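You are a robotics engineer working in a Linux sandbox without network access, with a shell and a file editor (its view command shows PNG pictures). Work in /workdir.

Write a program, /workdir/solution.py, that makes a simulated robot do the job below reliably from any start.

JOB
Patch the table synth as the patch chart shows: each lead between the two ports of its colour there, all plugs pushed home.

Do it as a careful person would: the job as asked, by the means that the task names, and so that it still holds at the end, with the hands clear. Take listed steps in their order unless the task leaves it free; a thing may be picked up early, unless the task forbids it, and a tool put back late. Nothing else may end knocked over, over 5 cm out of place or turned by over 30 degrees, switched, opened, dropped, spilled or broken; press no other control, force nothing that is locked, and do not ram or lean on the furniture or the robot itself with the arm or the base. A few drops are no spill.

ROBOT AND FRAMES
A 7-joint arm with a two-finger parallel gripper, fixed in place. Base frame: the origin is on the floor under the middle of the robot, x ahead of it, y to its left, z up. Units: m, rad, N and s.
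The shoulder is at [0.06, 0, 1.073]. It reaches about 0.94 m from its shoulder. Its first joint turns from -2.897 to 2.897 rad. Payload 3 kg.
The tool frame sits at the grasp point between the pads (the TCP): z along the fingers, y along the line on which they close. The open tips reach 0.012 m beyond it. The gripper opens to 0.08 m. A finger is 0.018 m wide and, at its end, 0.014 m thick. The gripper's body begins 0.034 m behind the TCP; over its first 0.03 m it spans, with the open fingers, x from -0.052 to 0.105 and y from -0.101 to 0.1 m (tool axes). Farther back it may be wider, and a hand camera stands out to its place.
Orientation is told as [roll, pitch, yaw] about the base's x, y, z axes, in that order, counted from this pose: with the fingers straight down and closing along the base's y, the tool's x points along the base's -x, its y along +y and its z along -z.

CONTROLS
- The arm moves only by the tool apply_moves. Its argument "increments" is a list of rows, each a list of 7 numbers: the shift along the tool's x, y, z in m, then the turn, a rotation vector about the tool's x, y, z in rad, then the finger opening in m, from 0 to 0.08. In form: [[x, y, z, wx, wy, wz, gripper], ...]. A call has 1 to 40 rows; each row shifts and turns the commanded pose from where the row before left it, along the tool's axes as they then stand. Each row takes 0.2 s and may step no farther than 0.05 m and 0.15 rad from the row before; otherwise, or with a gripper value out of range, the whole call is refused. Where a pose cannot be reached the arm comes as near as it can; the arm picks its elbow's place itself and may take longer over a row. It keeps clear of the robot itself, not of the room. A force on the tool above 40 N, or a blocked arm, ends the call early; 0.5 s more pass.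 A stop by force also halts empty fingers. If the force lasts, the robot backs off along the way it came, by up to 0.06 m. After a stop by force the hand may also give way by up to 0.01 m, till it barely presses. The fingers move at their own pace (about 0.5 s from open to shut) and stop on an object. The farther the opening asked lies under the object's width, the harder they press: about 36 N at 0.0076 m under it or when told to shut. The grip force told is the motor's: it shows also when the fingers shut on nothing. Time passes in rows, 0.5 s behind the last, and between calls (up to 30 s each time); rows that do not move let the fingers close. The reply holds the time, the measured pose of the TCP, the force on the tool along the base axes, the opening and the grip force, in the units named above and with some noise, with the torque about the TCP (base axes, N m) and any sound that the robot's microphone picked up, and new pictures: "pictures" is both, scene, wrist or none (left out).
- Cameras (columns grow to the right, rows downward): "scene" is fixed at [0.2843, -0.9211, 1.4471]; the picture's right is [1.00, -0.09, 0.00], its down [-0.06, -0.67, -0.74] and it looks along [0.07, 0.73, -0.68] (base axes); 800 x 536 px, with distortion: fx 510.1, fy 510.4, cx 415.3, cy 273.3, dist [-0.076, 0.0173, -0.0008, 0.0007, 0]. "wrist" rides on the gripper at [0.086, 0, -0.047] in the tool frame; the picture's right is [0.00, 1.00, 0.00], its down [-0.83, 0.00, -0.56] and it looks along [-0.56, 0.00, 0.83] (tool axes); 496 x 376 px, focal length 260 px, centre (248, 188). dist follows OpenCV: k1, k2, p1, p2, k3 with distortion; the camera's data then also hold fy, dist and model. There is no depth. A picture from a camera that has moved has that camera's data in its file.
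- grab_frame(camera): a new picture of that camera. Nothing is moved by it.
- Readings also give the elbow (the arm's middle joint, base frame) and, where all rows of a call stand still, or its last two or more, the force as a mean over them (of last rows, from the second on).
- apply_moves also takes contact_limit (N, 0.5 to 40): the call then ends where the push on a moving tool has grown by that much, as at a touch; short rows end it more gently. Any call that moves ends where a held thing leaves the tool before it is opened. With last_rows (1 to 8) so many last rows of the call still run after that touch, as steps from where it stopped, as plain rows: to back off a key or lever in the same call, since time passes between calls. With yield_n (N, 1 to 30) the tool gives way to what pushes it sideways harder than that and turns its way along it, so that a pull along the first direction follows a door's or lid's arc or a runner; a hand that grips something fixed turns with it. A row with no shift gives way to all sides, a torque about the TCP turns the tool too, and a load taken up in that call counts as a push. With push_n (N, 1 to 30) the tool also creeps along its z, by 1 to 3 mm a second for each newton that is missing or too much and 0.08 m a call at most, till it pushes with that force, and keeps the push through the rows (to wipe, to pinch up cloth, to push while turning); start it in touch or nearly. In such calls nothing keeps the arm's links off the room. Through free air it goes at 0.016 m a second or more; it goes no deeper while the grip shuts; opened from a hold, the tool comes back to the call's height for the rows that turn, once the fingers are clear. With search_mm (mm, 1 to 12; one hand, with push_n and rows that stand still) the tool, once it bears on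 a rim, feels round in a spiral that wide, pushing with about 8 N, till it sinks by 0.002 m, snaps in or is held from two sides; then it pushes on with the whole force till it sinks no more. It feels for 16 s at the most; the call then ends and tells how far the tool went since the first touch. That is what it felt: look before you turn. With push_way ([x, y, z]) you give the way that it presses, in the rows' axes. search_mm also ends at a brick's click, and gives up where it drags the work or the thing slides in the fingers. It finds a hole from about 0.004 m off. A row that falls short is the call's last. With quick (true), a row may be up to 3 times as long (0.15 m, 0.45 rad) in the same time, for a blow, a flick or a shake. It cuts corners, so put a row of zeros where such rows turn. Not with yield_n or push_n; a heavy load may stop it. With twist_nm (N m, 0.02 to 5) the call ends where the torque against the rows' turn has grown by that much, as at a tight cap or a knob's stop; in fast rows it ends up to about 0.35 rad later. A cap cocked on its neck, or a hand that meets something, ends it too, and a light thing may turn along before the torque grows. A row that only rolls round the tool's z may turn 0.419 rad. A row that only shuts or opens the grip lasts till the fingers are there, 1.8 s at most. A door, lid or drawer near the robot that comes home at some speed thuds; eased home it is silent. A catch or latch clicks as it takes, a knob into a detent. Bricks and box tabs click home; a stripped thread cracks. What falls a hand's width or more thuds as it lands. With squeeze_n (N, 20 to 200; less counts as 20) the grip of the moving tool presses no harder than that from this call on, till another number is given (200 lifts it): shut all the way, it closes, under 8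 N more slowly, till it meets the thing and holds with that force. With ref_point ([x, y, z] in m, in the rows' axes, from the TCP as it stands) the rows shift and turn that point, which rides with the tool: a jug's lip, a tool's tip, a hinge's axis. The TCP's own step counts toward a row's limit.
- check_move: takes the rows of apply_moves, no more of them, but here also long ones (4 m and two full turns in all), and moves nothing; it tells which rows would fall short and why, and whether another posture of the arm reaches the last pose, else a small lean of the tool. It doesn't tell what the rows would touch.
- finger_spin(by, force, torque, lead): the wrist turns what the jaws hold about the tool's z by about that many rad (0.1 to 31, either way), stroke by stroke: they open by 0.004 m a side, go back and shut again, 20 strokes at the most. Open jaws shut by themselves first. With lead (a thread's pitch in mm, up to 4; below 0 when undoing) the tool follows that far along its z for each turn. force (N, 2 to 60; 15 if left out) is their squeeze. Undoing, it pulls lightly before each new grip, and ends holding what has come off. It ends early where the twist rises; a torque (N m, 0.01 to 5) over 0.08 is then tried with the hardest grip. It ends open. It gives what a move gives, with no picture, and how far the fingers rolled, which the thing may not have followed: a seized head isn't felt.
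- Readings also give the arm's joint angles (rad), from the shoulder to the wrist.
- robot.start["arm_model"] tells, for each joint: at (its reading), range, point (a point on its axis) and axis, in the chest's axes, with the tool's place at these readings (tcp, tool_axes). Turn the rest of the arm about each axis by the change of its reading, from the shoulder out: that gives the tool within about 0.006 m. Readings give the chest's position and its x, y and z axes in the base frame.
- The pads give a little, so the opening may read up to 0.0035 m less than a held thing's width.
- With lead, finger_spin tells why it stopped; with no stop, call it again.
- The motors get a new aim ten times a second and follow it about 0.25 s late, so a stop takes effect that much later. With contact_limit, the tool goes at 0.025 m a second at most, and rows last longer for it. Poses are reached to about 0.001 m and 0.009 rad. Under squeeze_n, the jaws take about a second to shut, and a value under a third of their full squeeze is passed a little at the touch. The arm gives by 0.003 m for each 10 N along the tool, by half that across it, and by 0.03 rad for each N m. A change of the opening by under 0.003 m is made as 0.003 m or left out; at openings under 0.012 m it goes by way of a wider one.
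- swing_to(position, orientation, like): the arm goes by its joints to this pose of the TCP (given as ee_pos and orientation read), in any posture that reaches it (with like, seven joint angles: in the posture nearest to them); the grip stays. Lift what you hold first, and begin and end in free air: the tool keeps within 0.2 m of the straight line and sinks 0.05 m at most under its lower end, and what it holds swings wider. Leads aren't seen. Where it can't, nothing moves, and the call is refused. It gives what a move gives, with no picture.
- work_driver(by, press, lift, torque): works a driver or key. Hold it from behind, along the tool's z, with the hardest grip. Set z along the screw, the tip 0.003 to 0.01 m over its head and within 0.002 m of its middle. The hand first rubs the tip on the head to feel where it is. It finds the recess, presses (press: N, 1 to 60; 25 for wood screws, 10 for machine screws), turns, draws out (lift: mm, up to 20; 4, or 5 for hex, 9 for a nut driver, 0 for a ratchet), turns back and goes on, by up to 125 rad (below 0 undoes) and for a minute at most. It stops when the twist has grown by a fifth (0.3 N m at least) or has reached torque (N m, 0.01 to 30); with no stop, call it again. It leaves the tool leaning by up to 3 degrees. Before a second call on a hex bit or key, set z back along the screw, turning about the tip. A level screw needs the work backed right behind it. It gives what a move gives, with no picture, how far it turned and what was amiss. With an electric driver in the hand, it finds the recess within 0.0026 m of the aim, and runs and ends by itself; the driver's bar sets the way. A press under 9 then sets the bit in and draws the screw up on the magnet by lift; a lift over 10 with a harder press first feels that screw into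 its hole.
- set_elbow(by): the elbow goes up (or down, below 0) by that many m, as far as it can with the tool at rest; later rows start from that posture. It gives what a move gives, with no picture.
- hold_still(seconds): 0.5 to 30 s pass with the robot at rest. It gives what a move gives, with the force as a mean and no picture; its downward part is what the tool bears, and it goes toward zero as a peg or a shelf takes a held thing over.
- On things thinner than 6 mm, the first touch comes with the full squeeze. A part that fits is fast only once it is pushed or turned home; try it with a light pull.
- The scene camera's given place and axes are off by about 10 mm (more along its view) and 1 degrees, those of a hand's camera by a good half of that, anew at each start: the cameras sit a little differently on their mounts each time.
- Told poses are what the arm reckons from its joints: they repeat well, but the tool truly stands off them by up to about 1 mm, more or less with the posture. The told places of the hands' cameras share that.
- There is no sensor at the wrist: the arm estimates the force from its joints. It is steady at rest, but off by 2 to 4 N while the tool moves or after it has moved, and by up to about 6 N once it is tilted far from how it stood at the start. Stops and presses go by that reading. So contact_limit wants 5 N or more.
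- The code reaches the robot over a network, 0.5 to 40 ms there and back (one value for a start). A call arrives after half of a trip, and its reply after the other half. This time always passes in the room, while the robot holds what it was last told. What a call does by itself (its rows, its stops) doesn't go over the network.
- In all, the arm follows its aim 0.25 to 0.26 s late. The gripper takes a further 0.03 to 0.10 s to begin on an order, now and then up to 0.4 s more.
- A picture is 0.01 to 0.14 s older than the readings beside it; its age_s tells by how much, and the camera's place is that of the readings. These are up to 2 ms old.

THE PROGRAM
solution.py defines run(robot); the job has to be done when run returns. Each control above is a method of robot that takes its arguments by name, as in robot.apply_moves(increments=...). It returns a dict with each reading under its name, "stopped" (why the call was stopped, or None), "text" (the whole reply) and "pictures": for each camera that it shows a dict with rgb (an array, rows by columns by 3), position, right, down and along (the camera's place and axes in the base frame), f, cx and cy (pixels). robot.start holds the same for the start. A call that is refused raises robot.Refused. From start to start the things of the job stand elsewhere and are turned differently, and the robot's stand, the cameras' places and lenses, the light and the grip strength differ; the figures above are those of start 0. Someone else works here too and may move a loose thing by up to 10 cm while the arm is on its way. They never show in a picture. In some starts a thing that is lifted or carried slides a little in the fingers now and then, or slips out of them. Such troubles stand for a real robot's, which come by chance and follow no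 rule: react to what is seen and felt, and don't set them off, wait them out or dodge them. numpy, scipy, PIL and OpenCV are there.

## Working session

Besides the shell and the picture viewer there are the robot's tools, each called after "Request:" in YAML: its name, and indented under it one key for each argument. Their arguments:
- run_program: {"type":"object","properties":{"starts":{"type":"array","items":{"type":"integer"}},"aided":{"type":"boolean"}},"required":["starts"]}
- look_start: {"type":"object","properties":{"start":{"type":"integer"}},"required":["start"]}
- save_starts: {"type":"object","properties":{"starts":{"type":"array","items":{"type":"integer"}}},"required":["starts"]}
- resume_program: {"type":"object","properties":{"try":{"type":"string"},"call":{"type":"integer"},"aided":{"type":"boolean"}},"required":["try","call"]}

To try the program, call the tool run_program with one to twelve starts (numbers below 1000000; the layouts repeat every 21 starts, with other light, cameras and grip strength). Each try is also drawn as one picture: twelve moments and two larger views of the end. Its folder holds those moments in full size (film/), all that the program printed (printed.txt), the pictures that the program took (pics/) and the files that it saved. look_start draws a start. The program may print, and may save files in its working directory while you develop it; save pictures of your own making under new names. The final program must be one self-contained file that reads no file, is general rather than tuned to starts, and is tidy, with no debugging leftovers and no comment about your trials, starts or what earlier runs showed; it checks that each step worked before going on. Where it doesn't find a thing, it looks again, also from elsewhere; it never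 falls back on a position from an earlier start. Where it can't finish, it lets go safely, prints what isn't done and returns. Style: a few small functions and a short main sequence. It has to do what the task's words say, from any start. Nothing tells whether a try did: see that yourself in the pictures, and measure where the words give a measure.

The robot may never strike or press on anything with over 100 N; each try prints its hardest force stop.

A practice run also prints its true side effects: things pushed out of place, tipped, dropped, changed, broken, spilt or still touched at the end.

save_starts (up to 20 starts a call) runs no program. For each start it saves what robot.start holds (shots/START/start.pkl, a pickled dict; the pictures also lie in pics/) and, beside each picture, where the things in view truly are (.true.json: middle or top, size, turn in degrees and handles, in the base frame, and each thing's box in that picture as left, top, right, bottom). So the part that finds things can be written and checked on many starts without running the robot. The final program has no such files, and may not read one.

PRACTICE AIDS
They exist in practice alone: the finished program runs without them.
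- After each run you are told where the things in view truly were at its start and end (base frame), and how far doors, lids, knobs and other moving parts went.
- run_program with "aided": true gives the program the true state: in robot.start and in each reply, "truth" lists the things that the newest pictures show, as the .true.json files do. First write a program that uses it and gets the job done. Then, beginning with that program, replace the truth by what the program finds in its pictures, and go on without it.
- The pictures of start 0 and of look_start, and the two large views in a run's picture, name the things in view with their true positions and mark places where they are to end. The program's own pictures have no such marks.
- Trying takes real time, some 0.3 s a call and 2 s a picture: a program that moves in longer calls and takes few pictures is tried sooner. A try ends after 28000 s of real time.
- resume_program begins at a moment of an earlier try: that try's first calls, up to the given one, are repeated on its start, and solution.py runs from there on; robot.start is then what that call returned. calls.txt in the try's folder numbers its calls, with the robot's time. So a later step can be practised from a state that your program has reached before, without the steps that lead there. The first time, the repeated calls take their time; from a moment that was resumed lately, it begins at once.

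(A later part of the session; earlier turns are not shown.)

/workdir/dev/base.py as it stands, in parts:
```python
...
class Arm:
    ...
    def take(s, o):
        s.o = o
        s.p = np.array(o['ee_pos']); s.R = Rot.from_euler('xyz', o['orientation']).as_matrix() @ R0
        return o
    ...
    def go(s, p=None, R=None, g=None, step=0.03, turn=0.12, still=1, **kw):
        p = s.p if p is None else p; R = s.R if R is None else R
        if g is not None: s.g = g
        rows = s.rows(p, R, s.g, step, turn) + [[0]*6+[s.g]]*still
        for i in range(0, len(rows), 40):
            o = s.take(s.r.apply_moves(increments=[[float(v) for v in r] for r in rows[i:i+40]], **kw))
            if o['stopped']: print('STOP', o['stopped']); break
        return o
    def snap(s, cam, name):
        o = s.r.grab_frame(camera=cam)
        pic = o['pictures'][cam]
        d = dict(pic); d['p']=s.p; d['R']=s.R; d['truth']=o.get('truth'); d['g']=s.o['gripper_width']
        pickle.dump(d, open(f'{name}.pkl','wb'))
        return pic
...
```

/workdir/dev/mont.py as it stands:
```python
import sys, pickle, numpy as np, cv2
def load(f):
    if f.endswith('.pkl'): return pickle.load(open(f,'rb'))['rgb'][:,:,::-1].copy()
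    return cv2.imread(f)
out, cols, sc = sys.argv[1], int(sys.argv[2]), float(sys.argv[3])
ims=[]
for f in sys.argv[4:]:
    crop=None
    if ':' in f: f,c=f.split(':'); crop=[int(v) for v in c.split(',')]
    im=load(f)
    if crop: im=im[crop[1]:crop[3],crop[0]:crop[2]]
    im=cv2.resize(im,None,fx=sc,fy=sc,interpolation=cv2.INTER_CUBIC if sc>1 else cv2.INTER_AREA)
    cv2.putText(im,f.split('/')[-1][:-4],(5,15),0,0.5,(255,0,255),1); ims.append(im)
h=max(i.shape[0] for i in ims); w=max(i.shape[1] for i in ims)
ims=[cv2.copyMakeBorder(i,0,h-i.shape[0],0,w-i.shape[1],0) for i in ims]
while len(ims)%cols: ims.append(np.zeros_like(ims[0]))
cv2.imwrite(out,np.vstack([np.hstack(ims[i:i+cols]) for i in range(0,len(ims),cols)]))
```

Request:
resume_program:
  try: "011_start0"
  call: 114
  aided: true

```text
start 0: the program ran to its end; ended at 177 s after 27 calls; force stops 0; side effects: none; picture: runs/013_start0/film.png
truly, at the start (base frame, m): red lead middle [0.458, 0.152, 0.733]; red plug middle [0.461, 0.03, 0.737], turned 19.0 degrees; red plug middle [0.497, 0.036, 0.737], turned 24.0 degrees; yellow lead middle [0.321, -0.586, 0.733]; yellow plug middle [0.312, -0.464, 0.737], turned 168.0 degrees; yellow plug middle [0.348, -0.466, 0.737], turned 45.0 degrees; orange lead middle [0.313, 0.221, 0.733]; orange plug middle [0.305, 0.098, 0.737], turned 174.0 degrees; orange plug middle [0.341, 0.101, 0.737], turned 150.0 degrees; purple lead middle [0.566, -0.544, 0.733]; purple plug middle [0.506, -0.437, 0.737], turned -167.0 degrees; purple plug middle [0.539, -0.424, 0.737], turned 70.0 degrees; blue lead middle [0.575, 0.206, 0.733]; blue plug middle [0.575, 0.083, 0.737], turned 25.0 degrees; blue plug middle [0.61, 0.088, 0.737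], turned 175.0 degrees; green lead middle [0.414, 0.228, 0.735]
truly, at the end (base frame, m): red lead middle [0.458, 0.152, 0.733]; yellow lead middle [0.321, -0.586, 0.733]; yellow plug middle [0.312, -0.464, 0.737], turned 168.0 degrees; yellow plug middle [0.348, -0.466, 0.737], turned 45.0 degrees; orange lead middle [0.313, 0.221, 0.733]; orange plug middle [0.305, 0.098, 0.737], turned 174.0 degrees; orange plug middle [0.341, 0.101, 0.737], turned 150.0 degrees; purple lead middle [0.566, -0.544, 0.733]; purple plug middle [0.506, -0.437, 0.737], turned -167.0 degrees; purple plug middle [0.539, -0.424, 0.737], turned 70.0 degrees; green lead middle [0.414, 0.228, 0.735]; green plug middle [0.384, 0.106, 0.737], turned 173.0 degrees; green plug middle [0.422, 0.108, 0.737], turned 177.0 degrees; white lead middle [0.524, -0.385, 0.779]; white plug middle [0.397, -0.408, 0.737], turned 86.0 degrees; white plug middle [0.482, -0.318, 0.781], turned -81.0 degrees
04] [0.014, -0.005, -1.51] 0.0128 
probe 1 -1 [0.4 0.8 9.6] F [-0.2  3.3 -3. ] M [-0.16  0.01  0.08] [0.009, -0.012, -1.508] 0.0128 
probe 1 -2 [-0.1 -0.8  9.3] F [-0.8  6.4 -2.3] M [-0.19 -0.38 -0.06] [0.01, -0.005, -1.506] 0.0128 
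probe 1 -3 [ 0.3 -1.8  9.4] F [ 0.3 10.1 -1.8] M [-0.28 -0.26 -0.01] [0.007, -0.007, -1.51] 0.0128 
probe 1 0 [ 0.1 -1.3  9.4] F [ 1.1  6.8 -2.6] M [-0.24 -0.15  0.07] [0.0, -0.003, -1.509] 0.0128 
probe 0 1 [-0.  -1.2  9.6] F [-0.1  4.  -4.5] M [-0.31 -0.15  0.12] [-0.005, -0.003, -1.512] 0.0128 
probe 0 2 [ 1.5 -0.8  9.6] F [-2.6  1.3 -2.6] M [-0.21 -0.34 -0.1 ] [-0.003, -0.009, -1.511] 0.0128 
probe 0 3 [ 3.5 -0.5  9.6] F [-2.   1.2 -2.5] M [ 0.11 -0.6  -0.16] [0.0, -0.005, -1.513] 0.0128 
probe 0 0 [ 2.  -0.1 10.3] F [ 3.5 -0.4 -3.9] M [ 0.24 -0.14 -0.24] [0.003, 0.003, -1.51] 0.0128 
probe 0 -1 [-0.   0.1 10.2] F [ 5.5  0.5 -2.8] M [ 0.11 -0.28 -0.17] [0.0, 0.0, -1.508] 0.0128 
probe 0 -2 [ 0.  -0.  10.2] F [ 9.7 -0.3 -1.5] M [ 0.25 -0.31 -0.09] [0.002, -0.002, -1.505] 0.0128 
probe 0 -3 [ 0.   0.1 10.2] F [16.3  0.6 -0.6] M [ 0.28 -0.35 -0.16] [0.0, -0.003, -1.508] 0.0128 
probe 0 0 [ 0.   0.1 10.2] F [16.4  0.3 -0.9] M [ 0.25 -0.33 -0.15] [0.002, -0.003, -1.508] 0.0128 
push 10 [ 0.   0.2 10.2] F [18.5 -1.9 -9.8] M [ 0.35 -0.35 -0.11] [0.002, -0.005, -1.51] 0.0128 
push 20 [ 0.2  0.9 10.4] F [ 21.3  -5.8 -21.6] M [ 0.38 -0.36 -0.12] [0.003, -0.011, -1.513] 0.0128 
push 30 [-3.7  0.9 15.9] F [ 16.5  -6.8 -30.7] M [ 0.27 -0.45 -0.07] [0.005, -0.014, -1.515] 0.013 
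push yield [-1.4 -1.2 25. ] F [  4.5   1.6 -17.9] M [ 0.24 -0.41 -0.15] [0.023, -0.018, -1.531] 0.0134 
STOP stopped in row 10: it sank and bears again, or is held from two sides; the commanded pose is now the measured one
push search [-1.4 -0.9 35.1] F [-0.5  1.3 -0.1] M [ 0.07 -0.2  -0.14] [0.019, 0.0, -1.541] 0.013 
clock: 173.4
ee_pos: [0.4815, -0.3203, 0.8015]
orientation: [0.019, 0.0, -1.541]
force: [1.3, -0.5, 0.1]
mean force: [-0.44, 2.4, 11.22]
moment: [-0.2, 0.06, 0.14]
gripper_width: 0.013
grasp_force: 35.9
joint angles: [-0.614, 0.433, -0.031, 2.292, 0.065, 0.401, 0.84]
elbow: [0.2278, -0.122, 1.325]
joints allow a turn about the tool's z of: [1.92, -5.236]
the tool went since the first touch: [0.0003, 0.0005, -0.0099]
chest position: [0.0, -0.0001, 1.0731]
chest axes: [[1.0, 0.0, -0.0001], [0.0, 1.0, 0.0], [0.0001, 0.0, 1.0]]
heard: snap
stopped in row 10: it sank and bears again, or is held from two sides; the commanded pose is now the measured one
```

```bash
cd /workdir && cat runs/013_start0/printed.txt | cut -c1-260
```

```text
rest [-0.   0.1  0. ] F [1.8 1.3 0.7] M [ 0.05 -0.47  0.13] [0.002, -0.005, -1.51] 0.0128 
probe 1 1 [0.2 0.5 9.3] F [ 0.8 -2.  -0.3] M [ 0.2  -0.3  -0.04] [-0.004, -0.003, -1.51] 0.0128 
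probe 1 2 [0.2 1.  9.1] F [ 0.8 -3.8 -1.3] M [ 0.21 -0.35  0.13] [-0.007, -0.004, -1.509] 0.013 
probe 1 3 [-0.1  2.4  9.3] F [ 2.3 -6.7 -5.1] M [ 0.28 -0.25  0.13] [-0.004, -0.003, -1.511] 0.0128 
probe 1 0 [-0.3  1.2  9.3] F [ 1.2 -3.4 -3.5] M [ 0.36 -0.27  0.04] [0.014, -0.005, -1.51] 0.0128 
probe 1 -1 [0.4 0.8 9.6] F [-0.2  3.3 -3. ] M [-0.16  0.01  0.08] [0.009, -0.012, -1.508] 0.0128 
probe 1 -2 [-0.1 -0.8  9.3] F [-0.8  6.4 -2.3] M [-0.19 -0.38 -0.06] [0.01, -0.005, -1.506] 0.0128 
probe 1 -3 [ 0.3 -1.8  9.4] F [ 0.3 10.1 -1.8] M [-0.28 -0.26 -0.01] [0.007, -0.007, -1.51] 0.0128 
probe 1 0 [ 0.1 -1.3  9.4] F [ 1.1  6.8 -2.6] M [-0.24 -0.15  0.07] [0.0, -0.003, -1.509] 0.0128 
probe 0 1 [-0.  -1.2  9.6] F [-0.1  4.  -4.5] M [-0.31 -0.15  0.12] [-0.005, -0.003, -1.512] 0.0128 
probe 0 2 [ 1.5 -0.8  9.6] F [-2.6  1.3 -2.6] M [-0.21 -0.34 -0.1 ] [-0.003, -0.009, -1.511] 0.0128 
probe 0 3 [ 3.5 -0.5  9.6] F [-2.   1.2 -2.5] M [ 0.11 -0.6  -0.16] [0.0, -0.005, -1.513] 0.0128 
probe 0 0 [ 2.  -0.1 10.3] F [ 3.5 -0.4 -3.9] M [ 0.24 -0.14 -0.24] [0.003, 0.003, -1.51] 0.0128 
probe 0 -1 [-0.   0.1 10.2] F [ 5.5  0.5 -2.8] M [ 0.11 -0.28 -0.17] [0.0, 0.0, -1.508] 0.0128 
probe 0 -2 [ 0.  -0.  10.2] F [ 9.7 -0.3 -1.5] M [ 0.25 -0.31 -0.09] [0.002, -0.002, -1.505] 0.0128 
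probe 0 -3 [ 0.   0.1 10.2] F [16.3  0.6 -0.6] M [ 0.28 -0.35 -0.16] [0.0, -0.003, -1.508] 0.0128 
probe 0 0 [ 0.   0.1 10.2] F [16.4  0.3 -0.9] M [ 0.25 -0.33 -0.15] [0.002, -0.003, -1.508] 0.0128 
push 10 [ 0.   0.2 10.2] F [18.5 -1.9 -9.8] M [ 0.35 -0.35 -0.11] [0.002, -0.005, -1.51] 0.0128 
push 20 [ 0.2  0.9 10.4] F [ 21.3  -5.8 -21.6] M [ 0.38 -0.36 -0.12] [0.003, -0.011, -1.513] 0.0128 
push 30 [-3.7  0.9 15.9] F [ 16.5  -6.8 -30.7] M [ 0.27 -0.45 -0.07] [0.005, -0.014, -1.515] 0.013 
push yield [-1.4 -1.2 25. ] F [  4.5   1.6 -17.9] M [ 0.24 -0.41 -0.15] [0.023, -0.018, -1.531] 0.0134 
STOP stopped in row 10: it sank and bears again, or is held from two sides; the commanded pose is now the measured one
push search [-1.4 -0.9 35.1] F [-0.5  1.3 -0.1] M [ 0.07 -0.2  -0.14] [0.019, 0.0, -1.541] 0.013 
clock: 173.4
ee_pos: [0.4815, -0.3203, 0.8015]
orientation: [0.019, 0.0, -1.541]
force: [1.3, -0.5, 0.1]
mean force: [-0.44, 2.4, 11.22]
moment: [-0.2, 0.06, 0.14]
gripper_width: 0.013
grasp_force: 35.9
joint angles: [-0.614, 0.433, -0.031, 2.292, 0.065, 0.401, 0.84]
elbow: [0.2278, -0.122, 1.325]
joints allow a turn about the tool's z of: [1.92, -5.236]
the tool went since the first touch: [0.0003, 0.0005, -0.0099]
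chest position: [0.0, -0.0001, 1.0731]
chest axes: [[1.0, 0.0, -0.0001], [0.0, 1.0, 0.0], [0.0001, 0.0, 1.0]]
heard: snap
stopped in row 10: it sank and bears again, or is held from two sides; the commanded pose is now the measured one
```

```bash
cd /workdir && cat > dev/e9.py <<'EOF'
def rows(a,rows,**kw):
    a.take(a.r.apply_moves(increments=[[float(x) for x in r] for r in rows],**kw))
    if a.o['stopped']: print('STOP',a.o['stopped'][:70])
def rep(a,p0,tag):
    print(tag,(a.R.T@(a.p-p0)*1000).round(1),'F',(a.R.T@a.o['force']).round(1),a.o['orientation'],a.o['gripper_width'],a.o.get('heard',''),a.o['clock'])
def run(robot):
    a = Arm(robot); a.g=0; p0=a.p.copy(); R=a.R
    rows(a,[[0,0,0.003,0,0,0,0]]*3+[[0.003,0.0005,0,0,0,0,0]]+[[0]*7]*2); rep(a,p0,'pre')
    for k in range(16):
        rows(a,[[0,0,0.002,0,0,0,0]]+[[0]*7]*2); rep(a,p0,'z')
        if a.o['stopped']: break
    print(list(a.o))
    a.go(g=0.026,still=3); a.go(a.p+[0,0,0.1],step=0.02)
EOF
cat dev/base.py dev/p1.py dev/p2.py dev/e9.py > solution.py
```

```text
(no output)
```

Request:
resume_program:
  try: "011_start0"
  call: 114
  aided: true

```text
start 0: the program ran to its end; ended at 155 s after 19 calls; force stops 0; side effects: none; picture: runs/014_start0/film.png
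truly, at the start (base frame, m): red lead middle [0.458, 0.152, 0.733]; red plug middle [0.461, 0.03, 0.737], turned 19.0 degrees; red plug middle [0.497, 0.036, 0.737], turned 24.0 degrees; yellow lead middle [0.321, -0.586, 0.733]; yellow plug middle [0.312, -0.464, 0.737], turned 168.0 degrees; yellow plug middle [0.348, -0.466, 0.737], turned 45.0 degrees; orange lead middle [0.313, 0.221, 0.733]; orange plug middle [0.305, 0.098, 0.737], turned 174.0 degrees; orange plug middle [0.341, 0.101, 0.737], turned 150.0 degrees; purple lead middle [0.566, -0.544, 0.733]; purple plug middle [0.506, -0.437, 0.737], turned -167.0 degrees; purple plug middle [0.539, -0.424, 0.737], turned 70.0 degrees; blue lead middle [0.575, 0.206, 0.733]; blue plug middle [0.575, 0.083, 0.737], turned 25.0 degrees; blue plug middle [0.61, 0.088, 0.737], turned 175.0 degrees; green lead middle [0.414, 0.228, 0.735]
truly, at the end (base frame, m): red lead middle [0.458, 0.152, 0.733]; yellow lead middle [0.321, -0.586, 0.733]; yellow plug middle [0.312, -0.464, 0.737], turned 168.0 degrees; yellow plug middle [0.348, -0.466, 0.737], turned 45.0 degrees; orange lead middle [0.313, 0.221, 0.733]; orange plug middle [0.305, 0.098, 0.737], turned 174.0 degrees; orange plug middle [0.341, 0.101, 0.737], turned 150.0 degrees; purple lead middle [0.566, -0.544, 0.733]; purple plug middle [0.506, -0.437, 0.737], turned -167.0 degrees; purple plug middle [0.539, -0.424, 0.737], turned 70.0 degrees; green lead middle [0.414, 0.228, 0.735]; green plug middle [0.384, 0.106, 0.737], turned 173.0 degrees; green plug middle [0.422, 0.108, 0.737], turned 177.0 degrees; white lead middle [0.525, -0.383, 0.779]; white plug middle [0.398, -0.408, 0.737], turned 86.0 degrees; white plug middle [0.482, -0.318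, 0.783], turned -78.0 degrees
pre [2.5 0.4 8.6] F [-1.3  0.5  0.2] [0.002, -0.011, -1.51] 0.0128  133.2
z [ 2.9  0.6 10.2] F [-0.6  0.8 -1.1] [0.002, -0.009, -1.51] 0.0128  134.4
z [ 2.6  0.7 10.9] F [ 0.2  0.  -4.1] [0.002, -0.007, -1.51] 0.013  135.5
z [ 2.8  0.6 11.8] F [ 0.8 -0.7 -6.9] [0.0, -0.007, -1.51] 0.013  136.6
z [ 2.6  0.7 14.5] F [ 0.3 -0.3 -5.8] [0.0, -0.007, -1.51] 0.013  137.8
z [ 2.7  0.7 16.5] F [ 0.1 -0.5 -5.4] [0.0, -0.005, -1.51] 0.013  138.9
z [ 2.7  0.8 17.5] F [ 0.7 -0.9 -6.9] [0.0, -0.005, -1.51] 0.013  140.0
z [ 2.7  0.9 18. ] F [  1.5  -2.  -11.1] [0.0, -0.005, -1.51] 0.013  141.2
z [ 2.5  0.8 18.4] F [  1.9  -2.4 -13.7] [0.0, -0.007, -1.51] 0.013  142.3
z [ 2.5  1.  19.2] F [  2.5  -3.7 -17.7] [0.0, -0.007, -1.51] 0.013  143.4
z [ 2.6  1.2 19.4] F [  1.6  -5.1 -20.5] [0.0, -0.01, -1.511] 0.013  144.5
z [ 2.6  1.2 19.4] F [  5.2  -7.1 -26.2] [0.002, -0.01, -1.51] 0.013  145.7
z [ 2.7  1.2 20. ] F [  5.6  -7.8 -29.3] [0.002, -0.012, -1.51] 0.013  146.8
z [ 2.5  1.2 21.3] F [  3.6  -8.6 -30.5] [0.002, -0.014, -1.512] 0.013  147.9
z [ 2.9  0.9 28.3] F [  1.5  -5.9 -21.8] [0.002, -0.011, -1.511] 0.013  149.1
z [ 3.   0.9 30.2] F [  1.5  -4.8 -21.4] [0.002, -0.011, -1.511] 0.013  150.2
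z [ 2.8  0.8 31.9] F [  1.2  -4.9 -20.5] [0.002, -0.011, -1.511] 0.013  151.3
['stopped', 'text', 'clock', 'ee_pos', 'orientation', 'force', 'mean force', 'moment', 'gripper_width', 'grasp_force', 'joint angles', 'elbow', "joints allow a turn about the tool's z of", 'chest position', 'chest axes', 'truth', 'pictures']
```

```bash
cd /workdir && ls runs | tail -4 && cat > dev/e9.py <<'EOF'
def rows(a,rows,**kw):
    a.take(a.r.apply_moves(increments=[[float(x) for x in r] for r in rows],**kw))
    if a.o['stopped']: print('STOP',a.o['stopped'][:70])
def rep(a,p0,tag):
    print(tag,(a.R.T@(a.p-p0)*1000).round(1),'F',(a.R.T@a.o['force']).round(1),a.o['orientation'],a.o['gripper_width'],a.o.get('heard',''),a.o['clock'])
def run(robot):
    a = Arm(robot); a.g=0; p0=a.p.copy(); R=a.R
    rows(a,[[0,0,0.003,0,0,0,0]]*3+[[0]*7]*2); rep(a,p0,'pre')
    for k in range(4):
        rows(a,[[0]*7]*5,push_n=12,yield_n=1); rep(a,p0,'y12')
    for k in range(4):
        rows(a,[[0]*7]*5,push_n=28,yield_n=1); rep(a,p0,'y28')
    a.snap('wrist','in')
    a.go(g=0.026,still=3); a.go(a.p+[0,0,0.1],step=0.02)
EOF
cat dev/base.py dev/p1.py dev/p2.py dev/e9.py > solution.py
```

```text
011_start0
012_start0
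013_start0
014_start0
```

Request:
resume_program:
  try: "011_start0"
  call: 114
  aided: true

```text
start 0: the program ran to its end; ended at 149 s after 12 calls; force stops 0; side effects: none; picture: runs/015_start0/film.png
truly, at the start (base frame, m): red lead middle [0.458, 0.152, 0.733]; red plug middle [0.461, 0.03, 0.737], turned 19.0 degrees; red plug middle [0.497, 0.036, 0.737], turned 24.0 degrees; yellow lead middle [0.321, -0.586, 0.733]; yellow plug middle [0.312, -0.464, 0.737], turned 168.0 degrees; yellow plug middle [0.348, -0.466, 0.737], turned 45.0 degrees; orange lead middle [0.313, 0.221, 0.733]; orange plug middle [0.305, 0.098, 0.737], turned 174.0 degrees; orange plug middle [0.341, 0.101, 0.737], turned 150.0 degrees; purple lead middle [0.566, -0.544, 0.733]; purple plug middle [0.506, -0.437, 0.737], turned -167.0 degrees; purple plug middle [0.539, -0.424, 0.737], turned 70.0 degrees; blue lead middle [0.575, 0.206, 0.733]; blue plug middle [0.575, 0.083, 0.737], turned 25.0 degrees; blue plug middle [0.61, 0.088, 0.737], turned 175.0 degrees; green lead middle [0.414, 0.228, 0.735]
truly, at the end (base frame, m): red lead middle [0.458, 0.152, 0.733]; yellow lead middle [0.321, -0.586, 0.733]; yellow plug middle [0.312, -0.464, 0.737], turned 168.0 degrees; yellow plug middle [0.348, -0.466, 0.737], turned 45.0 degrees; orange lead middle [0.313, 0.221, 0.733]; orange plug middle [0.305, 0.098, 0.737], turned 174.0 degrees; orange plug middle [0.341, 0.101, 0.737], turned 150.0 degrees; purple lead middle [0.566, -0.544, 0.733]; purple plug middle [0.506, -0.437, 0.737], turned -167.0 degrees; purple plug middle [0.539, -0.424, 0.737], turned 70.0 degrees; green lead middle [0.414, 0.228, 0.735]; green plug middle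 [0.384, 0.106, 0.737], turned 173.0 degrees; green plug middle [0.422, 0.108, 0.737], turned 177.0 degrees; white lead middle [0.524, -0.387, 0.785]; white plug middle [0.398, -0.407, 0.737], turned 86.0 degrees; white plug middle [0.482, -0.318, 0.781], turned -78.0 degrees
pre [0.3 0.2 8.7] F [2.7 1.3 1. ] [0.002, -0.005, -1.51] 0.0128  133.0
y12 [ 0.7 -0.1 11.4] F [ 2.1  1.6 -9.3] [0.005, -0.005, -1.501] 0.0128  134.6
y12 [ 0.7 -0.1 11.4] F [  2.1   1.3 -12.1] [0.005, -0.005, -1.499] 0.0128  136.1
y12 [ 0.7 -0.1 11.4] F [  2.4   1.3 -12.1] [0.005, -0.005, -1.499] 0.0128  137.6
y12 [ 0.7 -0.1 11.4] F [  2.2   1.2 -12.2] [0.005, -0.005, -1.499] 0.0128  139.2
y28 [ 2.  -0.2 19.6] F [  0.3   3.7 -12.3] [0.0, -0.004, -1.499] 0.013  140.7
y28 [ 2.8  0.8 27.7] F [  0.9   3.  -16.7] [-0.012, -0.009, -1.497] 0.013  142.2
y28 [ 3.1  1.  31. ] F [  1.1   0.8 -27.7] [-0.012, -0.014, -1.499] 0.013 snap 143.7
y28 [ 3.2  0.9 31. ] F [  1.1   0.7 -27.5] [-0.01, -0.014, -1.498] 0.013  145.3
```

```bash
cd /workdir && ls shots/0 shots/0/pics && python3 - <<'EOF'
import json,glob,numpy as np,itertools
for s in range(21):
    P={}
    for f in glob.glob(f'/workdir/shots/{s}/pics/*.true.json'):
        d=json.load(open(f)); d=d if isinstance(d,list) else [v for v in d.values() if isinstance(v,list)][0]
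        for t in d:
            if 'plug' in t['name']: P[(t['name'][:3],tuple(t['centre']))]=t
    out=[]
    for a,b in itertools.combinations(P,2):
        r=np.linalg.norm(np.subtract(a[1],b[1]))
        if r<0.033 or (a[0]!=b[0] and r<0.045): out.append(f'{a[0]}-{b[0]} {r*1000:.0f}')
    print(s,len(P),out,[(k[0],k[1][2],t['tilt']) for k,t in P.items() if k[1][2]>0.738 or abs(t['tilt']-90)>2])
EOF
```

```text
shots/0:
pics
start.pkl

shots/0/pics:
000_scene.json
000_scene.png
000_scene.true.json
000_wrist.json
000_wrist.png
000_wrist.true.json
0 10 [] []
1 10 [] []
2 10 [] []
3 10 [] []
4 10 [] []
5 10 ['red-red 30', 'pur-pur 32'] []
6 10 ['red-red 31'] []
7 10 [] []
8 10 [] []
9 10 [] []
10 10 [] []
11 10 [] []
12 10 [] []
13 10 [] []
14 10 ['red-blu 43'] []
15 10 ['red-blu 38'] []
16 10 [] []
17 10 [] []
18 10 [] []
19 10 [] []
20 10 [] []
```

```bash
cd /workdir && python3 dev/mont.py v/a.png 4 0.85 runs/008_start{0,5,13,14,16,20,18,48}/{left,right}.pkl
```

```text
(no output)
```

View /workdir/v/a.png

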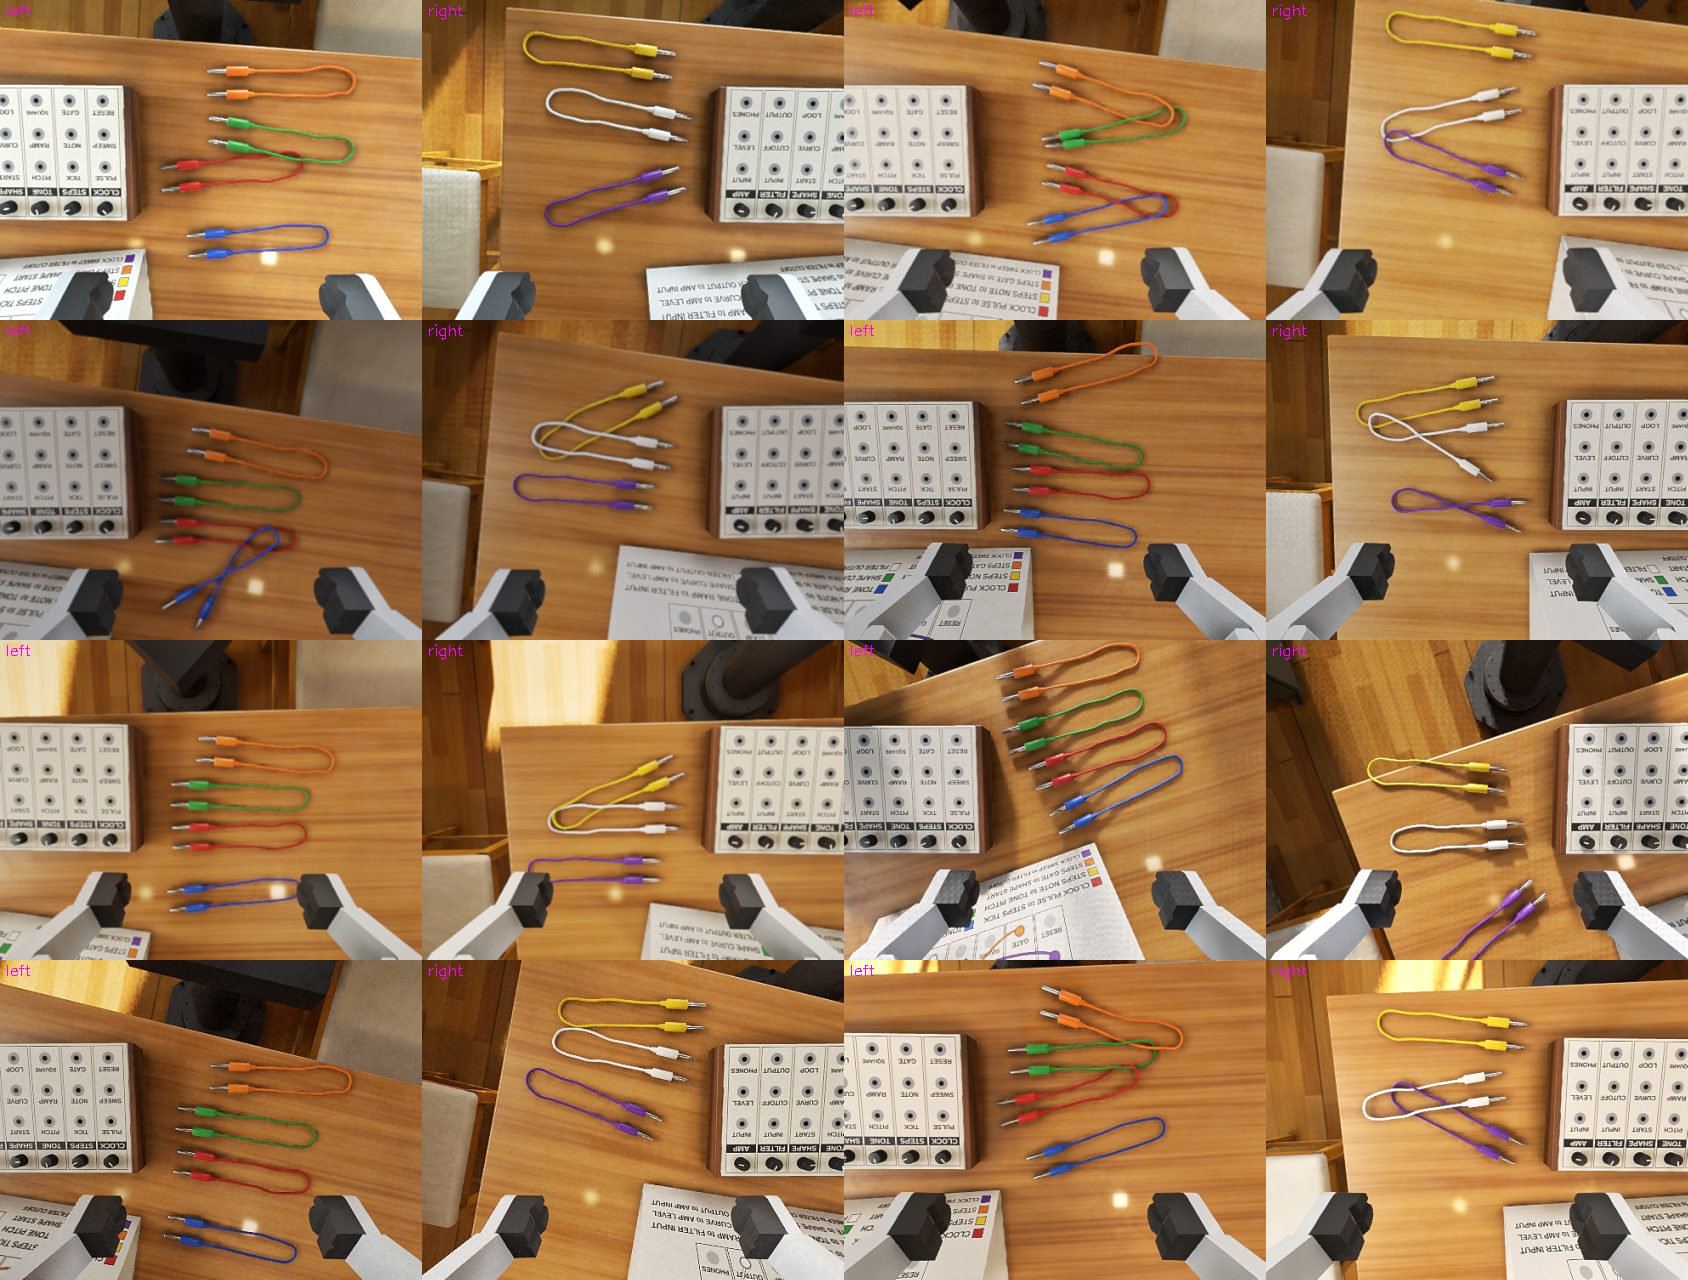

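```bash
mkdir -p /workdir/src && cd /workdir/src && cat > a_geo.py <<'EOF'
"""Patches the table synth as its chart shows.

Each plug is picked off the table, turned upright in the fingers against the synth's end wall and pushed
into its port till it snaps. A pose is [x, y, z, roll, pitch, yaw]; the panel's x points away from the
robot, its y to the left.
"""
from itertools import product

import cv2
import numpy as np
from scipy.optimize import least_squares
from scipy.spatial.transform import Rotation

UP = np.array([0.0, 0.0, 1.0])
RANDOM = np.random.default_rng(0)

PORTS = list(product(range(6), range(3)))                     # column from the left, row from the back
GRID = np.array([[1 - row, 2.5 - column, 0] for column, row in PORTS])
PORT_PITCH, SYNTH_HEIGHT, END_WALL = 0.048, 0.045, 0.160
CHART_PITCH, CHART_RISE, CHART_LEAN = 0.045, 0.1545, np.radians(60)
BARREL_RADIUS, PIN_RADIUS, PIN_LENGTH, MIDDLE_TO_TIP = 0.007, 0.00315, 0.030, 0.047
HUES = {"red": (-3, 22), "orange": (-54, 16), "yellow": (-86, 13),
        "green": (-140, 32), "blue": (127, 28), "purple": (60, 28)}      # middle and half width, degrees
OPEN, EASED, SHUT = 0.08, 0.023, 0.0                          # finger openings


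class Trouble(Exception):
    """A step did not work out."""


# ---------------------------------------------------------------- geometry

class Frame:
    def __init__(self, origin, axes):
        self.origin, self.axes = np.asarray(origin, float), axes
        self.yaw = np.arctan2(axes[1, 0], axes[0, 0])

    def out(self, local):
        return self.origin + np.asarray(local) @ self.axes.T

    def into(self, world):
        return (np.asarray(world) - self.origin) @ self.axes


def turn(vector):
    return Rotation.from_rotvec(vector).as_matrix()


def level(origin, yaw=0.0):
    return Frame(origin, turn(yaw * UP))


def tool(pose):
    return Frame(pose[:3], Rotation.from_euler("xyz", pose[3:]).as_matrix() * [-1, 1, -1])


def placing(local, point, yaw, pitch=0.0, roll=0.0):
    """The pose that brings a point of the tool frame to a point of the room, in the wrist's range of yaw."""
    middle = np.arctan2(point[1], point[0]) + 0.78
    angles = [roll, pitch, middle + wrap(yaw - middle)]
    return np.r_[point - tool(np.r_[0, 0, 0, angles]).out(local), angles]


def looking(point, distance, yaw, pitch):
    """The pose from which the hand camera shows a point clear of the fingers."""
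    return placing(np.array([0.086, 0, -0.047]) + distance * np.array([-0.5, 0, 0.866]), point, yaw, pitch)


def raised(pose, by):
    return pose + np.r_[by * UP, 0, 0, 0]


def heading(azimuth, rise=0.0):
    return np.stack([np.cos(azimuth) * np.cos(rise), np.sin(azimuth) * np.cos(rise), np.sin(rise) + 0 * azimuth], -1)


def bearing(vector):
    return np.arctan2(vector[1], vector[0])


def wrap(angle):
    return (angle + np.pi) % (2 * np.pi) - np.pi


def length(vectors):
    return np.linalg.norm(vectors, axis=-1)


def ramp(x, low, high):
    return np.clip((x - low) / (high - low), 0, 1)


def both(*values):
    return np.r_[values, -np.array(values)]


def lattice(frame, half, step):
    u, v = (np.arange(-round(h / step), round(h / step) + 1) * step for h in half)
    return frame.out(np.stack([*np.meshgrid(u, v, indexing="ij"), np.zeros((len(u), len(v)))], -1))


def climb(score, start, spread, rounds=12, tries=60):
    """Maximises score, which rates many rows of parameters at once, by shrinking random steps."""
    best = np.array(start, float)
    for k in range(rounds):
        near = best + RANDOM.normal(size=(tries, len(best))) * spread * 0.8 ** k * (np.arange(tries) > 0)[:, None]
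        best = near[np.argsort(-score(near))[:5]].mean(0)
    return float(score(best[None])[0]), best


EOF
cat > b_see.py <<'EOF'
# ---------------------------------------------------------------- pictures

class View:
    """A hand camera's picture; mount is the camera's shift and turn from where it is said to sit."""

    def __init__(self, picture, mount):
        self.picture, self.rgb = picture, np.asarray(picture["rgb"])
        axes = np.array([picture["right"], picture["down"], picture["along"]], float).T
        self.camera = Frame(picture["position"] + axes @ mount[:3], axes @ turn(mount[3:]))

    def pixel(self, points):
        seen = self.camera.into(points)
        flat = seen[..., :2] / np.maximum(seen[..., 2:], 1e-3)
        return flat * self.picture["f"] + [self.picture["cx"] - 0.5, self.picture["cy"] - 0.5]

    def sample(self, image, points, outside=0):
        pixels = self.pixel(points).astype(np.float32)
        return cv2.remap(image, pixels[..., 0], pixels[..., 1], cv2.INTER_LINEAR, borderValue=(outside,) * 3)


def smooth(image, sigma):
    return cv2.GaussianBlur(image, (0, 0), sigma)


def peaks(score, least, apart):
    top = (score >= cv2.dilate(score, np.ones((apart, apart), np.uint8))) & (score > least)
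    return tuple(np.argwhere(top)[np.argsort(-score[top])].T)


def log_grey(rgb):
    return np.log(rgb.astype(np.float32).mean(-1) + 8)


def tint(rgb, white):
    """Hue in degrees, saturation and brightness, on log scales counted from white."""
    c = np.log(np.asarray(rgb, np.float32) + 10) - np.log(np.float32(white) + 10)
    u, v = c[..., 0] - c[..., 1], c[..., 2] - c[..., 1]
    return np.degrees(np.arctan2(v, u)), np.hypot(u, v), c.max(-1)


def hue_gap(hue, colour):
    return abs((hue - HUES[colour][0] + 180) % 360 - 180)


def likeness(rgb, white, colour):
    """How well each pixel fits a lead's colour, from 0 to 1."""
    hue, saturation, brightness = tint(smooth(rgb, 0.6), white)
    if colour == "white":
        return ramp(saturation, 0.42, 0.16) * ramp(brightness, -0.75, -0.35)
    like = ramp(hue_gap(hue, colour) / HUES[colour][1], 1.4, 0.8) * ramp(brightness, -1.7, -1.2)
    if colour == "orange":                                    # wood has the same hue, but glows less
        wood = np.float32((hue_gap(hue, colour) < 18) & (saturation > 0.35) & (brightness > -0.8))
        glow = saturation + brightness
        usual = cv2.blur(glow * wood, (91, 91)) / (cv2.blur(wood, (91, 91)) + 0.01)
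        return like * ramp(glow - np.clip(usual, 0.2, 0.6), 0.08, 0.36) * ramp(saturation, 0.4, 0.6)
    return like * (ramp(saturation, 0.6, 0.95) if colour == "yellow" else ramp(saturation, 0.3, 0.65))


# ---------------------------------------------------------------- the panel and the chart in pictures

def ring_score(top, step):
    """How much each place of a picture from above looks like the middle of a port's dark ring."""
    grey = smooth(log_grey(top), 0.5)
    paper = cv2.morphologyEx(grey, cv2.MORPH_CLOSE, np.ones((2 * int(0.0125 / step) + 1,) * 2, np.uint8))
    dark = ramp(paper - grey, 0, 0.3)
    n = int(0.014 / step) + 1
    i, j = np.mgrid[-n:n + 1, -n:n + 1] * step
    sectors = []
    for angle in np.arange(8) * np.pi / 4:
        wedge = np.maximum(np.cos(np.arctan2(j, i) - angle) - 0.8, 0)
        inner, outer = wedge * (abs(np.hypot(i, j) - 0.0065) < 0.002), wedge * (abs(np.hypot(i, j) - 0.0118) < 0.0017)
        sectors.append(cv2.filter2D(dark, -1, np.float32(inner / inner.sum() - outer / outer.sum())))
    return np.sort(sectors, 0)[1:5].mean(0)


def has_header(view, panel):
    """Whether the black band with paper on both sides runs behind the ports."""
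    before, band, behind = (view.sample(view.rgb, lattice(Frame(panel.out([x, 0, 0]), panel.axes), (0.004, 0.13), 0.002))
                            for x in (0.062, 0.086, 0.1))
    paper = np.percentile(before.min(-1), 70)
    return np.percentile(band.max(-1), 25) < 0.6 * paper and np.percentile(behind.min(-1), 80) > 0.75 * paper


def find_port_grid(view, height):
    """The frame, scaled to fit, in which the grid of ports shows at about this height; else None."""
    eye, axis = view.camera.origin, view.camera.axes[:, 2]
    points = lattice(level(eye + axis * (height - eye[2]) / axis[2]), (0.45, 0.45), 0.0015)
    top = view.sample(view.rgb, points)
    pale = cv2.blur(cv2.cvtColor(top, cv2.COLOR_RGB2HSV)[..., 1], (15, 15)) <= 100
    rings = points[peaks(ring_score(top, 0.0015) * pale, 0.15, 15)][:60]
    most, best = 14, None
    for a, b, row in product(rings, rings, (-1, 0, 1)):
        scale = length(a - b) / (5 * PORT_PITCH)
        if abs(scale - 1) < 0.125:
            axes = turn((bearing(a - b) - np.pi / 2) * UP) * scale
            grid = Frame((a + b) / 2 + axes[:, 0] * row * PORT_PITCH, axes)
            miss = length(grid.out(GRID * PORT_PITCH)[:, None] - rings).min(1)
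            votes = np.maximum(1 - (miss / 0.007) ** 2, 0).sum()
            if votes > most and has_header(view, grid):
                most, best = votes, grid
    return best


def ring_pixels(view, panel, reach):
    """The pixels of the middles of those rings that show within reach of their places, by port number."""
    rays, radii = heading(np.arange(32) * np.pi / 16), np.arange(0.0058, 0.0126, 0.0002)
    grey, found = log_grey(view.rgb), {}
    for number, place in enumerate(panel.out(GRID * PORT_PITCH)):
        points = lattice(level(place), (reach + 0.02,) * 2, 0.001)
        score = ring_score(view.sample(view.rgb, points), 0.001)[20:-20, 20:-20]
        middle = points[20:-20, 20:-20].reshape(-1, 3)[score.argmax()]
        profile = view.sample(grey, middle + rays[:, None] * radii[:, None], np.nan)
        rise = np.maximum(np.nan_to_num(profile[:, 4:] - profile[:, :-4]), 0) ** 2
        rise *= (rise > 0.3 * rise.max(1, keepdims=True)) * (np.ptp(profile, axis=1, keepdims=True) < 0.7)
        clear = rise.max(1) > 0.001
        if score.max() < 0.15 or clear.sum() < 20:
            continue
        rim = rise[clear] @ radii[2:-2] / rise[clear].sum(1)
        terms, weights = np.c_[rays[clear, :2], np.ones(len(rim))], np.ones(len(rim))
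        for _ in range(8):
            circle = np.linalg.lstsq(terms * weights[:, None], rim * weights, rcond=None)[0]
            weights = 1 / (1 + ((terms @ circle - rim) / 0.0005) ** 2)
        if weights.sum() > 16 and abs(circle[2] - 0.009) < 0.0015:
            found[number] = view.pixel(middle + [*circle[:2], 0])
    return found


def fit_panel(shots, panel, mount, slack):
    """The panel's frame and the camera's mount that explain the rings in the shots.

    slack tells how far the panel's x, y, z and yaw and the mount's six numbers may be off.
    """
    start = np.r_[panel.origin, panel.yaw, mount]

    def misses(change):
        x = start + change * slack
        ports = level(x[:3], x[3]).out(GRID * PORT_PITCH)
        rows = [View(picture, x[4:]).pixel(ports[list(rings)]) - list(rings.values()) for picture, rings in shots if rings]
        return np.r_[np.vstack(rows).ravel(), change]

    change = np.zeros(10)
    for pixels in (5, 0.5):
        change = least_squares(misses, change, loss="soft_l1", f_scale=pixels).x
    x = start + change * slack
    return level(x[:3], x[3]), x[4:]


def paper_white(view, panel):
    rgb = view.sample(view.rgb, lattice(panel, (0.06, 0.14), 0.004)).reshape(-1, 3)
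    rgb = rgb[rgb.min(1) > 0]
    return np.median(rgb[rgb.sum(1) >= np.median(rgb.sum(1))], 0)


def find_chart(view, panel):
    """How well the chart fits, and its frame: from the middle of its foot, x up its face, y to its left."""
    darkest = smooth(view.rgb.min(-1).astype(np.float32), 1)
    paper = cv2.blur(cv2.dilate(darkest, np.ones((25, 25), np.uint8)), (15, 15))
    ink = np.clip(1.1 - darkest / np.maximum(paper, 60), 0.2, 0.7)
    discs, across = GRID * CHART_PITCH + [CHART_RISE, 0, 0], np.linspace(-0.13, 0.13, 27)
    inked = [list(product(0.235 + both(0.004), across, [0])),
             (discs[:, None] + 0.004 * heading(np.arange(4) * np.pi / 2)).reshape(-1, 3)]
    blank = [list(product(0.235 + both(0.011), across, [0])),
             (discs[:, None] + 0.012 * heading(np.arange(2, 7) * np.pi / 4)).reshape(-1, 3),
             list(product(np.linspace(0.1, 0.24, 15), both(0.14, 0.15, 0.17), [0]))]
    lean, table = turn([0, -CHART_LEAN, 0]), panel.origin[2] - SYNTH_HEIGHT
    marks = np.vstack(inked + blank) @ lean.T
    weights = np.concatenate([np.full(len(part), sign / len(part)) for sign, parts in ((1, inked), (-1, blank)) for part in parts])

    def score(x, image=ink):
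        points = marks @ turn(-x[:, 2:] * UP) + np.c_[x[:, :2], np.full(len(x), table)][:, None]
        return view.sample(image, points, 0.7) @ weights + 0.2

    tries = np.array([[*panel.out([x, y, 0])[:2], panel.yaw + yaw] for x, y, yaw in
                      product(np.arange(0.12, 0.42, 0.008), np.arange(-0.24, 0.24, 0.012), np.arange(-0.6, 0.6, 0.05))])
    rough = np.concatenate([score(part, smooth(ink, 2)) for part in np.array_split(tries, 8)])
    fit, x = max((climb(score, x, [0.005, 0.008, 0.03]) for x in tries[np.argsort(-rough)[:20]]), key=lambda found: found[0])
    return fit, Frame([*x[:2], table], turn(x[2] * UP) @ lean)


def read_patch(view, chart):
    """The ports that the chart marks, by colour."""
    patch, circle = {}, heading(np.arange(16) * np.pi / 8)
    for port, disc in zip(PORTS, GRID * CHART_PITCH + [CHART_RISE, 0, 0]):
        inside, around = (view.sample(view.rgb, chart.out(disc + radius * circle)[None])[0] for radius in (0.003, 0.0125))
        hue, saturation, _ = tint(np.median(inside, 0), np.percentile(around, 75, axis=0))
        if saturation > 0.35:
            patch.setdefault(min(HUES, key=lambda colour: hue_gap(hue, colour)), []).append(port)
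        elif np.median(inside) > 0.93 * np.percentile(around, 75):
            patch.setdefault("white", []).append(port)
    return patch


EOF
cat > c_plug.py <<'EOF'
# ---------------------------------------------------------------- plugs in pictures

def strip(along, across, weight):
    s, t = np.meshgrid(np.arange(*along, 0.002), across)
    return np.c_[s.ravel(), t.ravel(), np.full(s.size, weight / s.size)]


# Where a plug's colour should and should not show: rows of (toward the pin, across, weight).
OUTLINE = np.vstack([strip((-0.015, 0.016), both(0.0015, 0.004, 0.0056), 0.65),
                     strip((-0.015, 0.016), both(0.0084, 0.0100), -0.45),
                     strip((0.0155, 0.016), both(0.001, 0.003, 0.005), 0.12),
                     strip((-0.0155, -0.015), both(0.003, 0.005), 0.08),
                     strip((0.0185, 0.023), both(0.001, 0.003, 0.005), -0.3),
                     strip((-0.023, -0.0185), both(0.0062, 0.0075), -0.15),
                     strip((-0.030, -0.019), both(0.0007), 0.15)])


def outline_score(sights, plugs):
    """How well plugs, rows of (barrel's x, y, z, pin's azimuth, rise), fit pairs of a view and its likeness."""
    middles, ways = plugs[:, :3], heading(plugs[:, 3], plugs[:, 4])
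    along, across, weights = OUTLINE.T
    bulge = np.sqrt(np.maximum(BARREL_RADIUS ** 2 - across ** 2, 0)) * np.clip(along / 0.015, -1, 1)
    scores = []
    for view, like in sights:
        rays = middles - view.camera.origin
        sides = np.cross(ways, rays)
        slant = np.minimum(abs((ways * rays).sum(1)) / length(sides), 2)
        points = (middles[:, None] + (along + slant[:, None] * bulge)[..., None] * ways[:, None]
                  + across[:, None] * (sides / length(sides)[:, None])[:, None])
        scores.append(view.sample(like, points) @ weights)
    return np.mean(scores, 0)


def fit_plug(sights, guess, table):
    """The score and the plug that fit best near the guess; lying flat on the table wins in doubt."""
    def flat(x):
        return np.c_[x[:, :2], np.full(len(x), table + BARREL_RADIUS), x[:, 2], np.zeros(len(x))]

    fits = []
    for start in (guess, guess * [1, 1, 1, 1, -1] + [0, 0, 0, np.pi, 0]):
        score, plug = climb(lambda x: outline_score(sights, x), start, [0.002, 0.002, 0.002, 0.1, 0.1])
        fits.append((score - 0.06, plug))
        score, plug = climb(lambda x: outline_score(sights, flat(x)), plug[[0, 1, 3]], [0.002, 0.002, 0.1], 10, 40)
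        fits.append((score, flat(plug[None])[0]))
    return max(fits, key=lambda fit: fit[0])


def find_plugs(sights, table):
    """The plugs that two views show, as (score, plug), the best first."""
    (view, like), (other_view, other_like) = sights
    eye = view.camera.origin
    points = lattice(level([*eye[:2], table + BARREL_RADIUS]), (0.45, 0.45), 0.002)
    top = view.sample(like, points)
    fits = []
    for spot in points[peaks(smooth(top, 2.2) - 0.6 * smooth(top, 9), 0.2, 5)][:14]:
        ray = spot + np.arange(-0.04, 0.09, 0.002)[:, None] * (eye - spot) / (eye - spot)[2]
        match = other_view.sample(smooth(other_like, 2.5) - 0.6 * smooth(other_like, 10), ray[None])[0]
        tries = np.array([[*(middle + heading(azimuth, rise) * along + heading(azimuth + np.pi / 2) * across), azimuth, rise]
                          for middle, rises in ((spot, [0]), (ray[match.argmax()], [-1, -0.5, 0, 0.5, 1]))
                          for rise, azimuth, along, across in product(rises, np.arange(16) * np.pi / 8, both(0.003, 0.01), (-0.004, 0, 0.004))])
        fits.append(fit_plug(sights, tries[outline_score(sights, tries).argmax()], table))
    found = []
    for score, plug in sorted(fits, key=lambda fit: -fit[0]):
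        gaps = [Frame(other[:3], turn(other[3] * UP) @ turn([0, -other[4], 0])).into(plug[:3]) for _, other in found]
        if score > 0.4 and all(abs(gap[0]) > 0.05 or length(gap[1:]) > 0.01 for gap in gaps):
            found.append((score, plug))
    return found


def find_pin(shots, x):
    """Where the held pin shows on the plane at this x of the tool frame: clearness, y, z of its root and its tip."""
    step = 0.00025
    ys, zs = np.arange(-0.01, 0.01, step), np.arange(0.012, 0.09, 2 * step)
    plane = np.stack([np.full((len(zs), len(ys)), x), *np.meshgrid(ys, zs)], -1)
    edges = 0
    for view, hand in shots:
        image = np.log(view.sample(view.rgb, hand.out(plane)).astype(np.float32) + 10)
        contrast = ramp(length(image[:, 8:] - image[:, :-8]), 0.03, 0.3)
        edges = edges + np.minimum(contrast[:, 25:], contrast[:, :-25]) / len(shots)
    totals = np.cumsum(edges - 0.35, 0)
    best = (-np.inf,)
    for rows in range(32, 66):
        gain = totals[rows:] - totals[:-rows]
        root, column = np.unravel_index(gain.argmax(), gain.shape)
        best = max(best, (gain.max() / 48, ys[column] + 16.5 * step, zs[root] + step, zs[root + rows] + step))
    return best


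EOF
cat > d_arm.py <<'EOF'
# ---------------------------------------------------------------- the arm

class Arm:
    def __init__(self, robot):
        self.robot, self.opening, self.mount = robot, OPEN, np.zeros(6)
        self.note(robot.start)

    def note(self, reading):
        self.reading = reading
        self.pose = placing(np.zeros(3), np.array(reading["ee_pos"]), *reading["orientation"][::-1])
        if reading is not self.robot.start:
            self.pose[5] = self.yaw + wrap(self.pose[5] - self.yaw)
        self.yaw = self.pose[5]
        return reading

    def rows(self, poses, step, swing=0.13):
        rows, last = [], self.pose
        for pose in poses:
            count = int(max(length((pose - last)[:3]) / step, abs(pose - last)[3:].sum() / swing)) + 1
            frames = [tool(last + (pose - last) * k / count) for k in range(count + 1)]
            rows += [[*a.into(b.origin), *Rotation.from_matrix(a.axes.T @ b.axes).as_rotvec()] for a, b in zip(frames, frames[1:])]
            last = pose
        return rows

    def send(self, rows, **options):
        """Runs rows of six numbers; tells whether they ran to their end."""
        for first in range(0, len(rows), 40):
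            increments = [[*map(float, row), self.opening] for row in rows[first:first + 40]]
            self.yaw -= sum(row[5] for row in increments)
            if self.note(self.robot.apply_moves(increments=increments, **options))["stopped"]:
                return False
        return True

    def go(self, *poses, step=0.04, **options):
        return self.send(self.rows(poses, step) + [[0] * 6], **options)

    def settle(self, pose):
        for _ in range(3):
            if length((pose - self.pose)[:3]) > 0.0006 or abs(pose - self.pose)[3:].max() > 0.012:
                self.go(pose)
        if length((pose - self.pose)[:3]) > 0.004:
            raise Trouble("the arm falls short of a pose")

    def rise(self, by, step=0.02, **options):
        return self.go(raised(self.pose, by), step=step, **options)

    def reaches(self, *poses):
        rows = [[*map(float, row), self.opening] for row in self.rows(poses, 0.3, 0.8)]
        return "would fall short" not in self.robot.check_move(increments=rows)

    def grip(self, opening, **options):
        self.opening = opening
        self.send([[0] * 6] * 5, **options)

    def holds_plug(self):
        return self.opening == SHUT and 0.0108 < self.reading["gripper_width"] < 0.0152

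    def look(self):
        return View(self.robot.grab_frame(camera="wrist")["pictures"]["wrist"], self.mount)


def shell(low, high, spacing):
    """Points on the faces of a box."""
    points = np.array(list(product(*(np.linspace(a, b, int((b - a) / spacing) + 2) for a, b in zip(low, high)))))
    return points[((points == low) | (points == high)).any(1)]


HAND = np.vstack([shell([-0.032, -0.103, -0.13], [0.032, 0.103, -0.034], 0.01),      # body
                  shell([-0.052, -0.03, -0.085], [-0.032, 0.03, -0.042], 0.01),      # connector
                  shell([0.032, -0.018, -0.09], [0.11, 0.018, -0.043], 0.01),        # camera
                  shell([0.11, -0.018, -0.09], [0.124, 0.018, -0.055], 0.01),
                  shell([-0.055, -0.055, -0.3], [0.055, 0.055, -0.13], 0.03)])       # wrist
FINGER = shell([-0.009, 0, -0.034], [0.009, 0.014, 0.012], 0.007)
FINGER[:, 1] *= 1 + 0.85 * ramp(FINGER[:, 2], 0.006, -0.034)


def fingers(opening):
    one = FINGER + [0, opening / 2, 0]
    return np.vstack([one, one * [1, -1, 1]])


EOF
cat > e_job.py <<'EOF'
# ---------------------------------------------------------------- the job

class Job:
    def __init__(self, robot):
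        self.arm = Arm(robot)
        self.panel = self.chart = self.white = None
        self.patch = {}           # colour: its two ports
        self.seated = {}          # port: the pose in which its plug was let go
        self.sides = {}           # colour: +1 or -1 where the lead lies left or right of the synth

    @property
    def table(self):
        return self.panel.origin[2] - SYNTH_HEIGHT

    def hole(self, port):
        return self.panel.out(GRID[PORTS.index(port)] * PORT_PITCH)

    # ---- keeping clear

    def distance(self, points):
        """How far points are from the synth, its knobs, the seated plugs and the chart."""
        boxes = [(self.panel, [-0.07, -END_WALL, -0.1], [0.13, END_WALL, 0]),
                 (self.panel, [0.099, -0.133, 0], [0.123, 0.133, 0.014]),
                 (self.chart, [-0.01, -0.22, -0.15], [0.31, 0.22, 0.004])]
        boxes += [(level(self.hole(port)), [-0.007, -0.007, 0], [0.007, 0.007, 0.047]) for port in self.seated]
        gaps = [np.maximum(low - local, local - high).max(-1) for frame, low, high in boxes for local in [frame.into(points)]]
        return np.min(gaps, 0)

    def clearance(self, pose, opening):
        """The room round the hand; the fingers may come a little closer than its other parts."""
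        hand, tips = tool(pose).out(HAND), tool(pose).out(fingers(opening))
        return min(self.distance(hand).min(), hand[:, 2].min() - self.table, self.distance(tips).min() + 0.003)

    def route(self, goal):
        """Poses that lead up, across and down to the goal, as low as is safe."""
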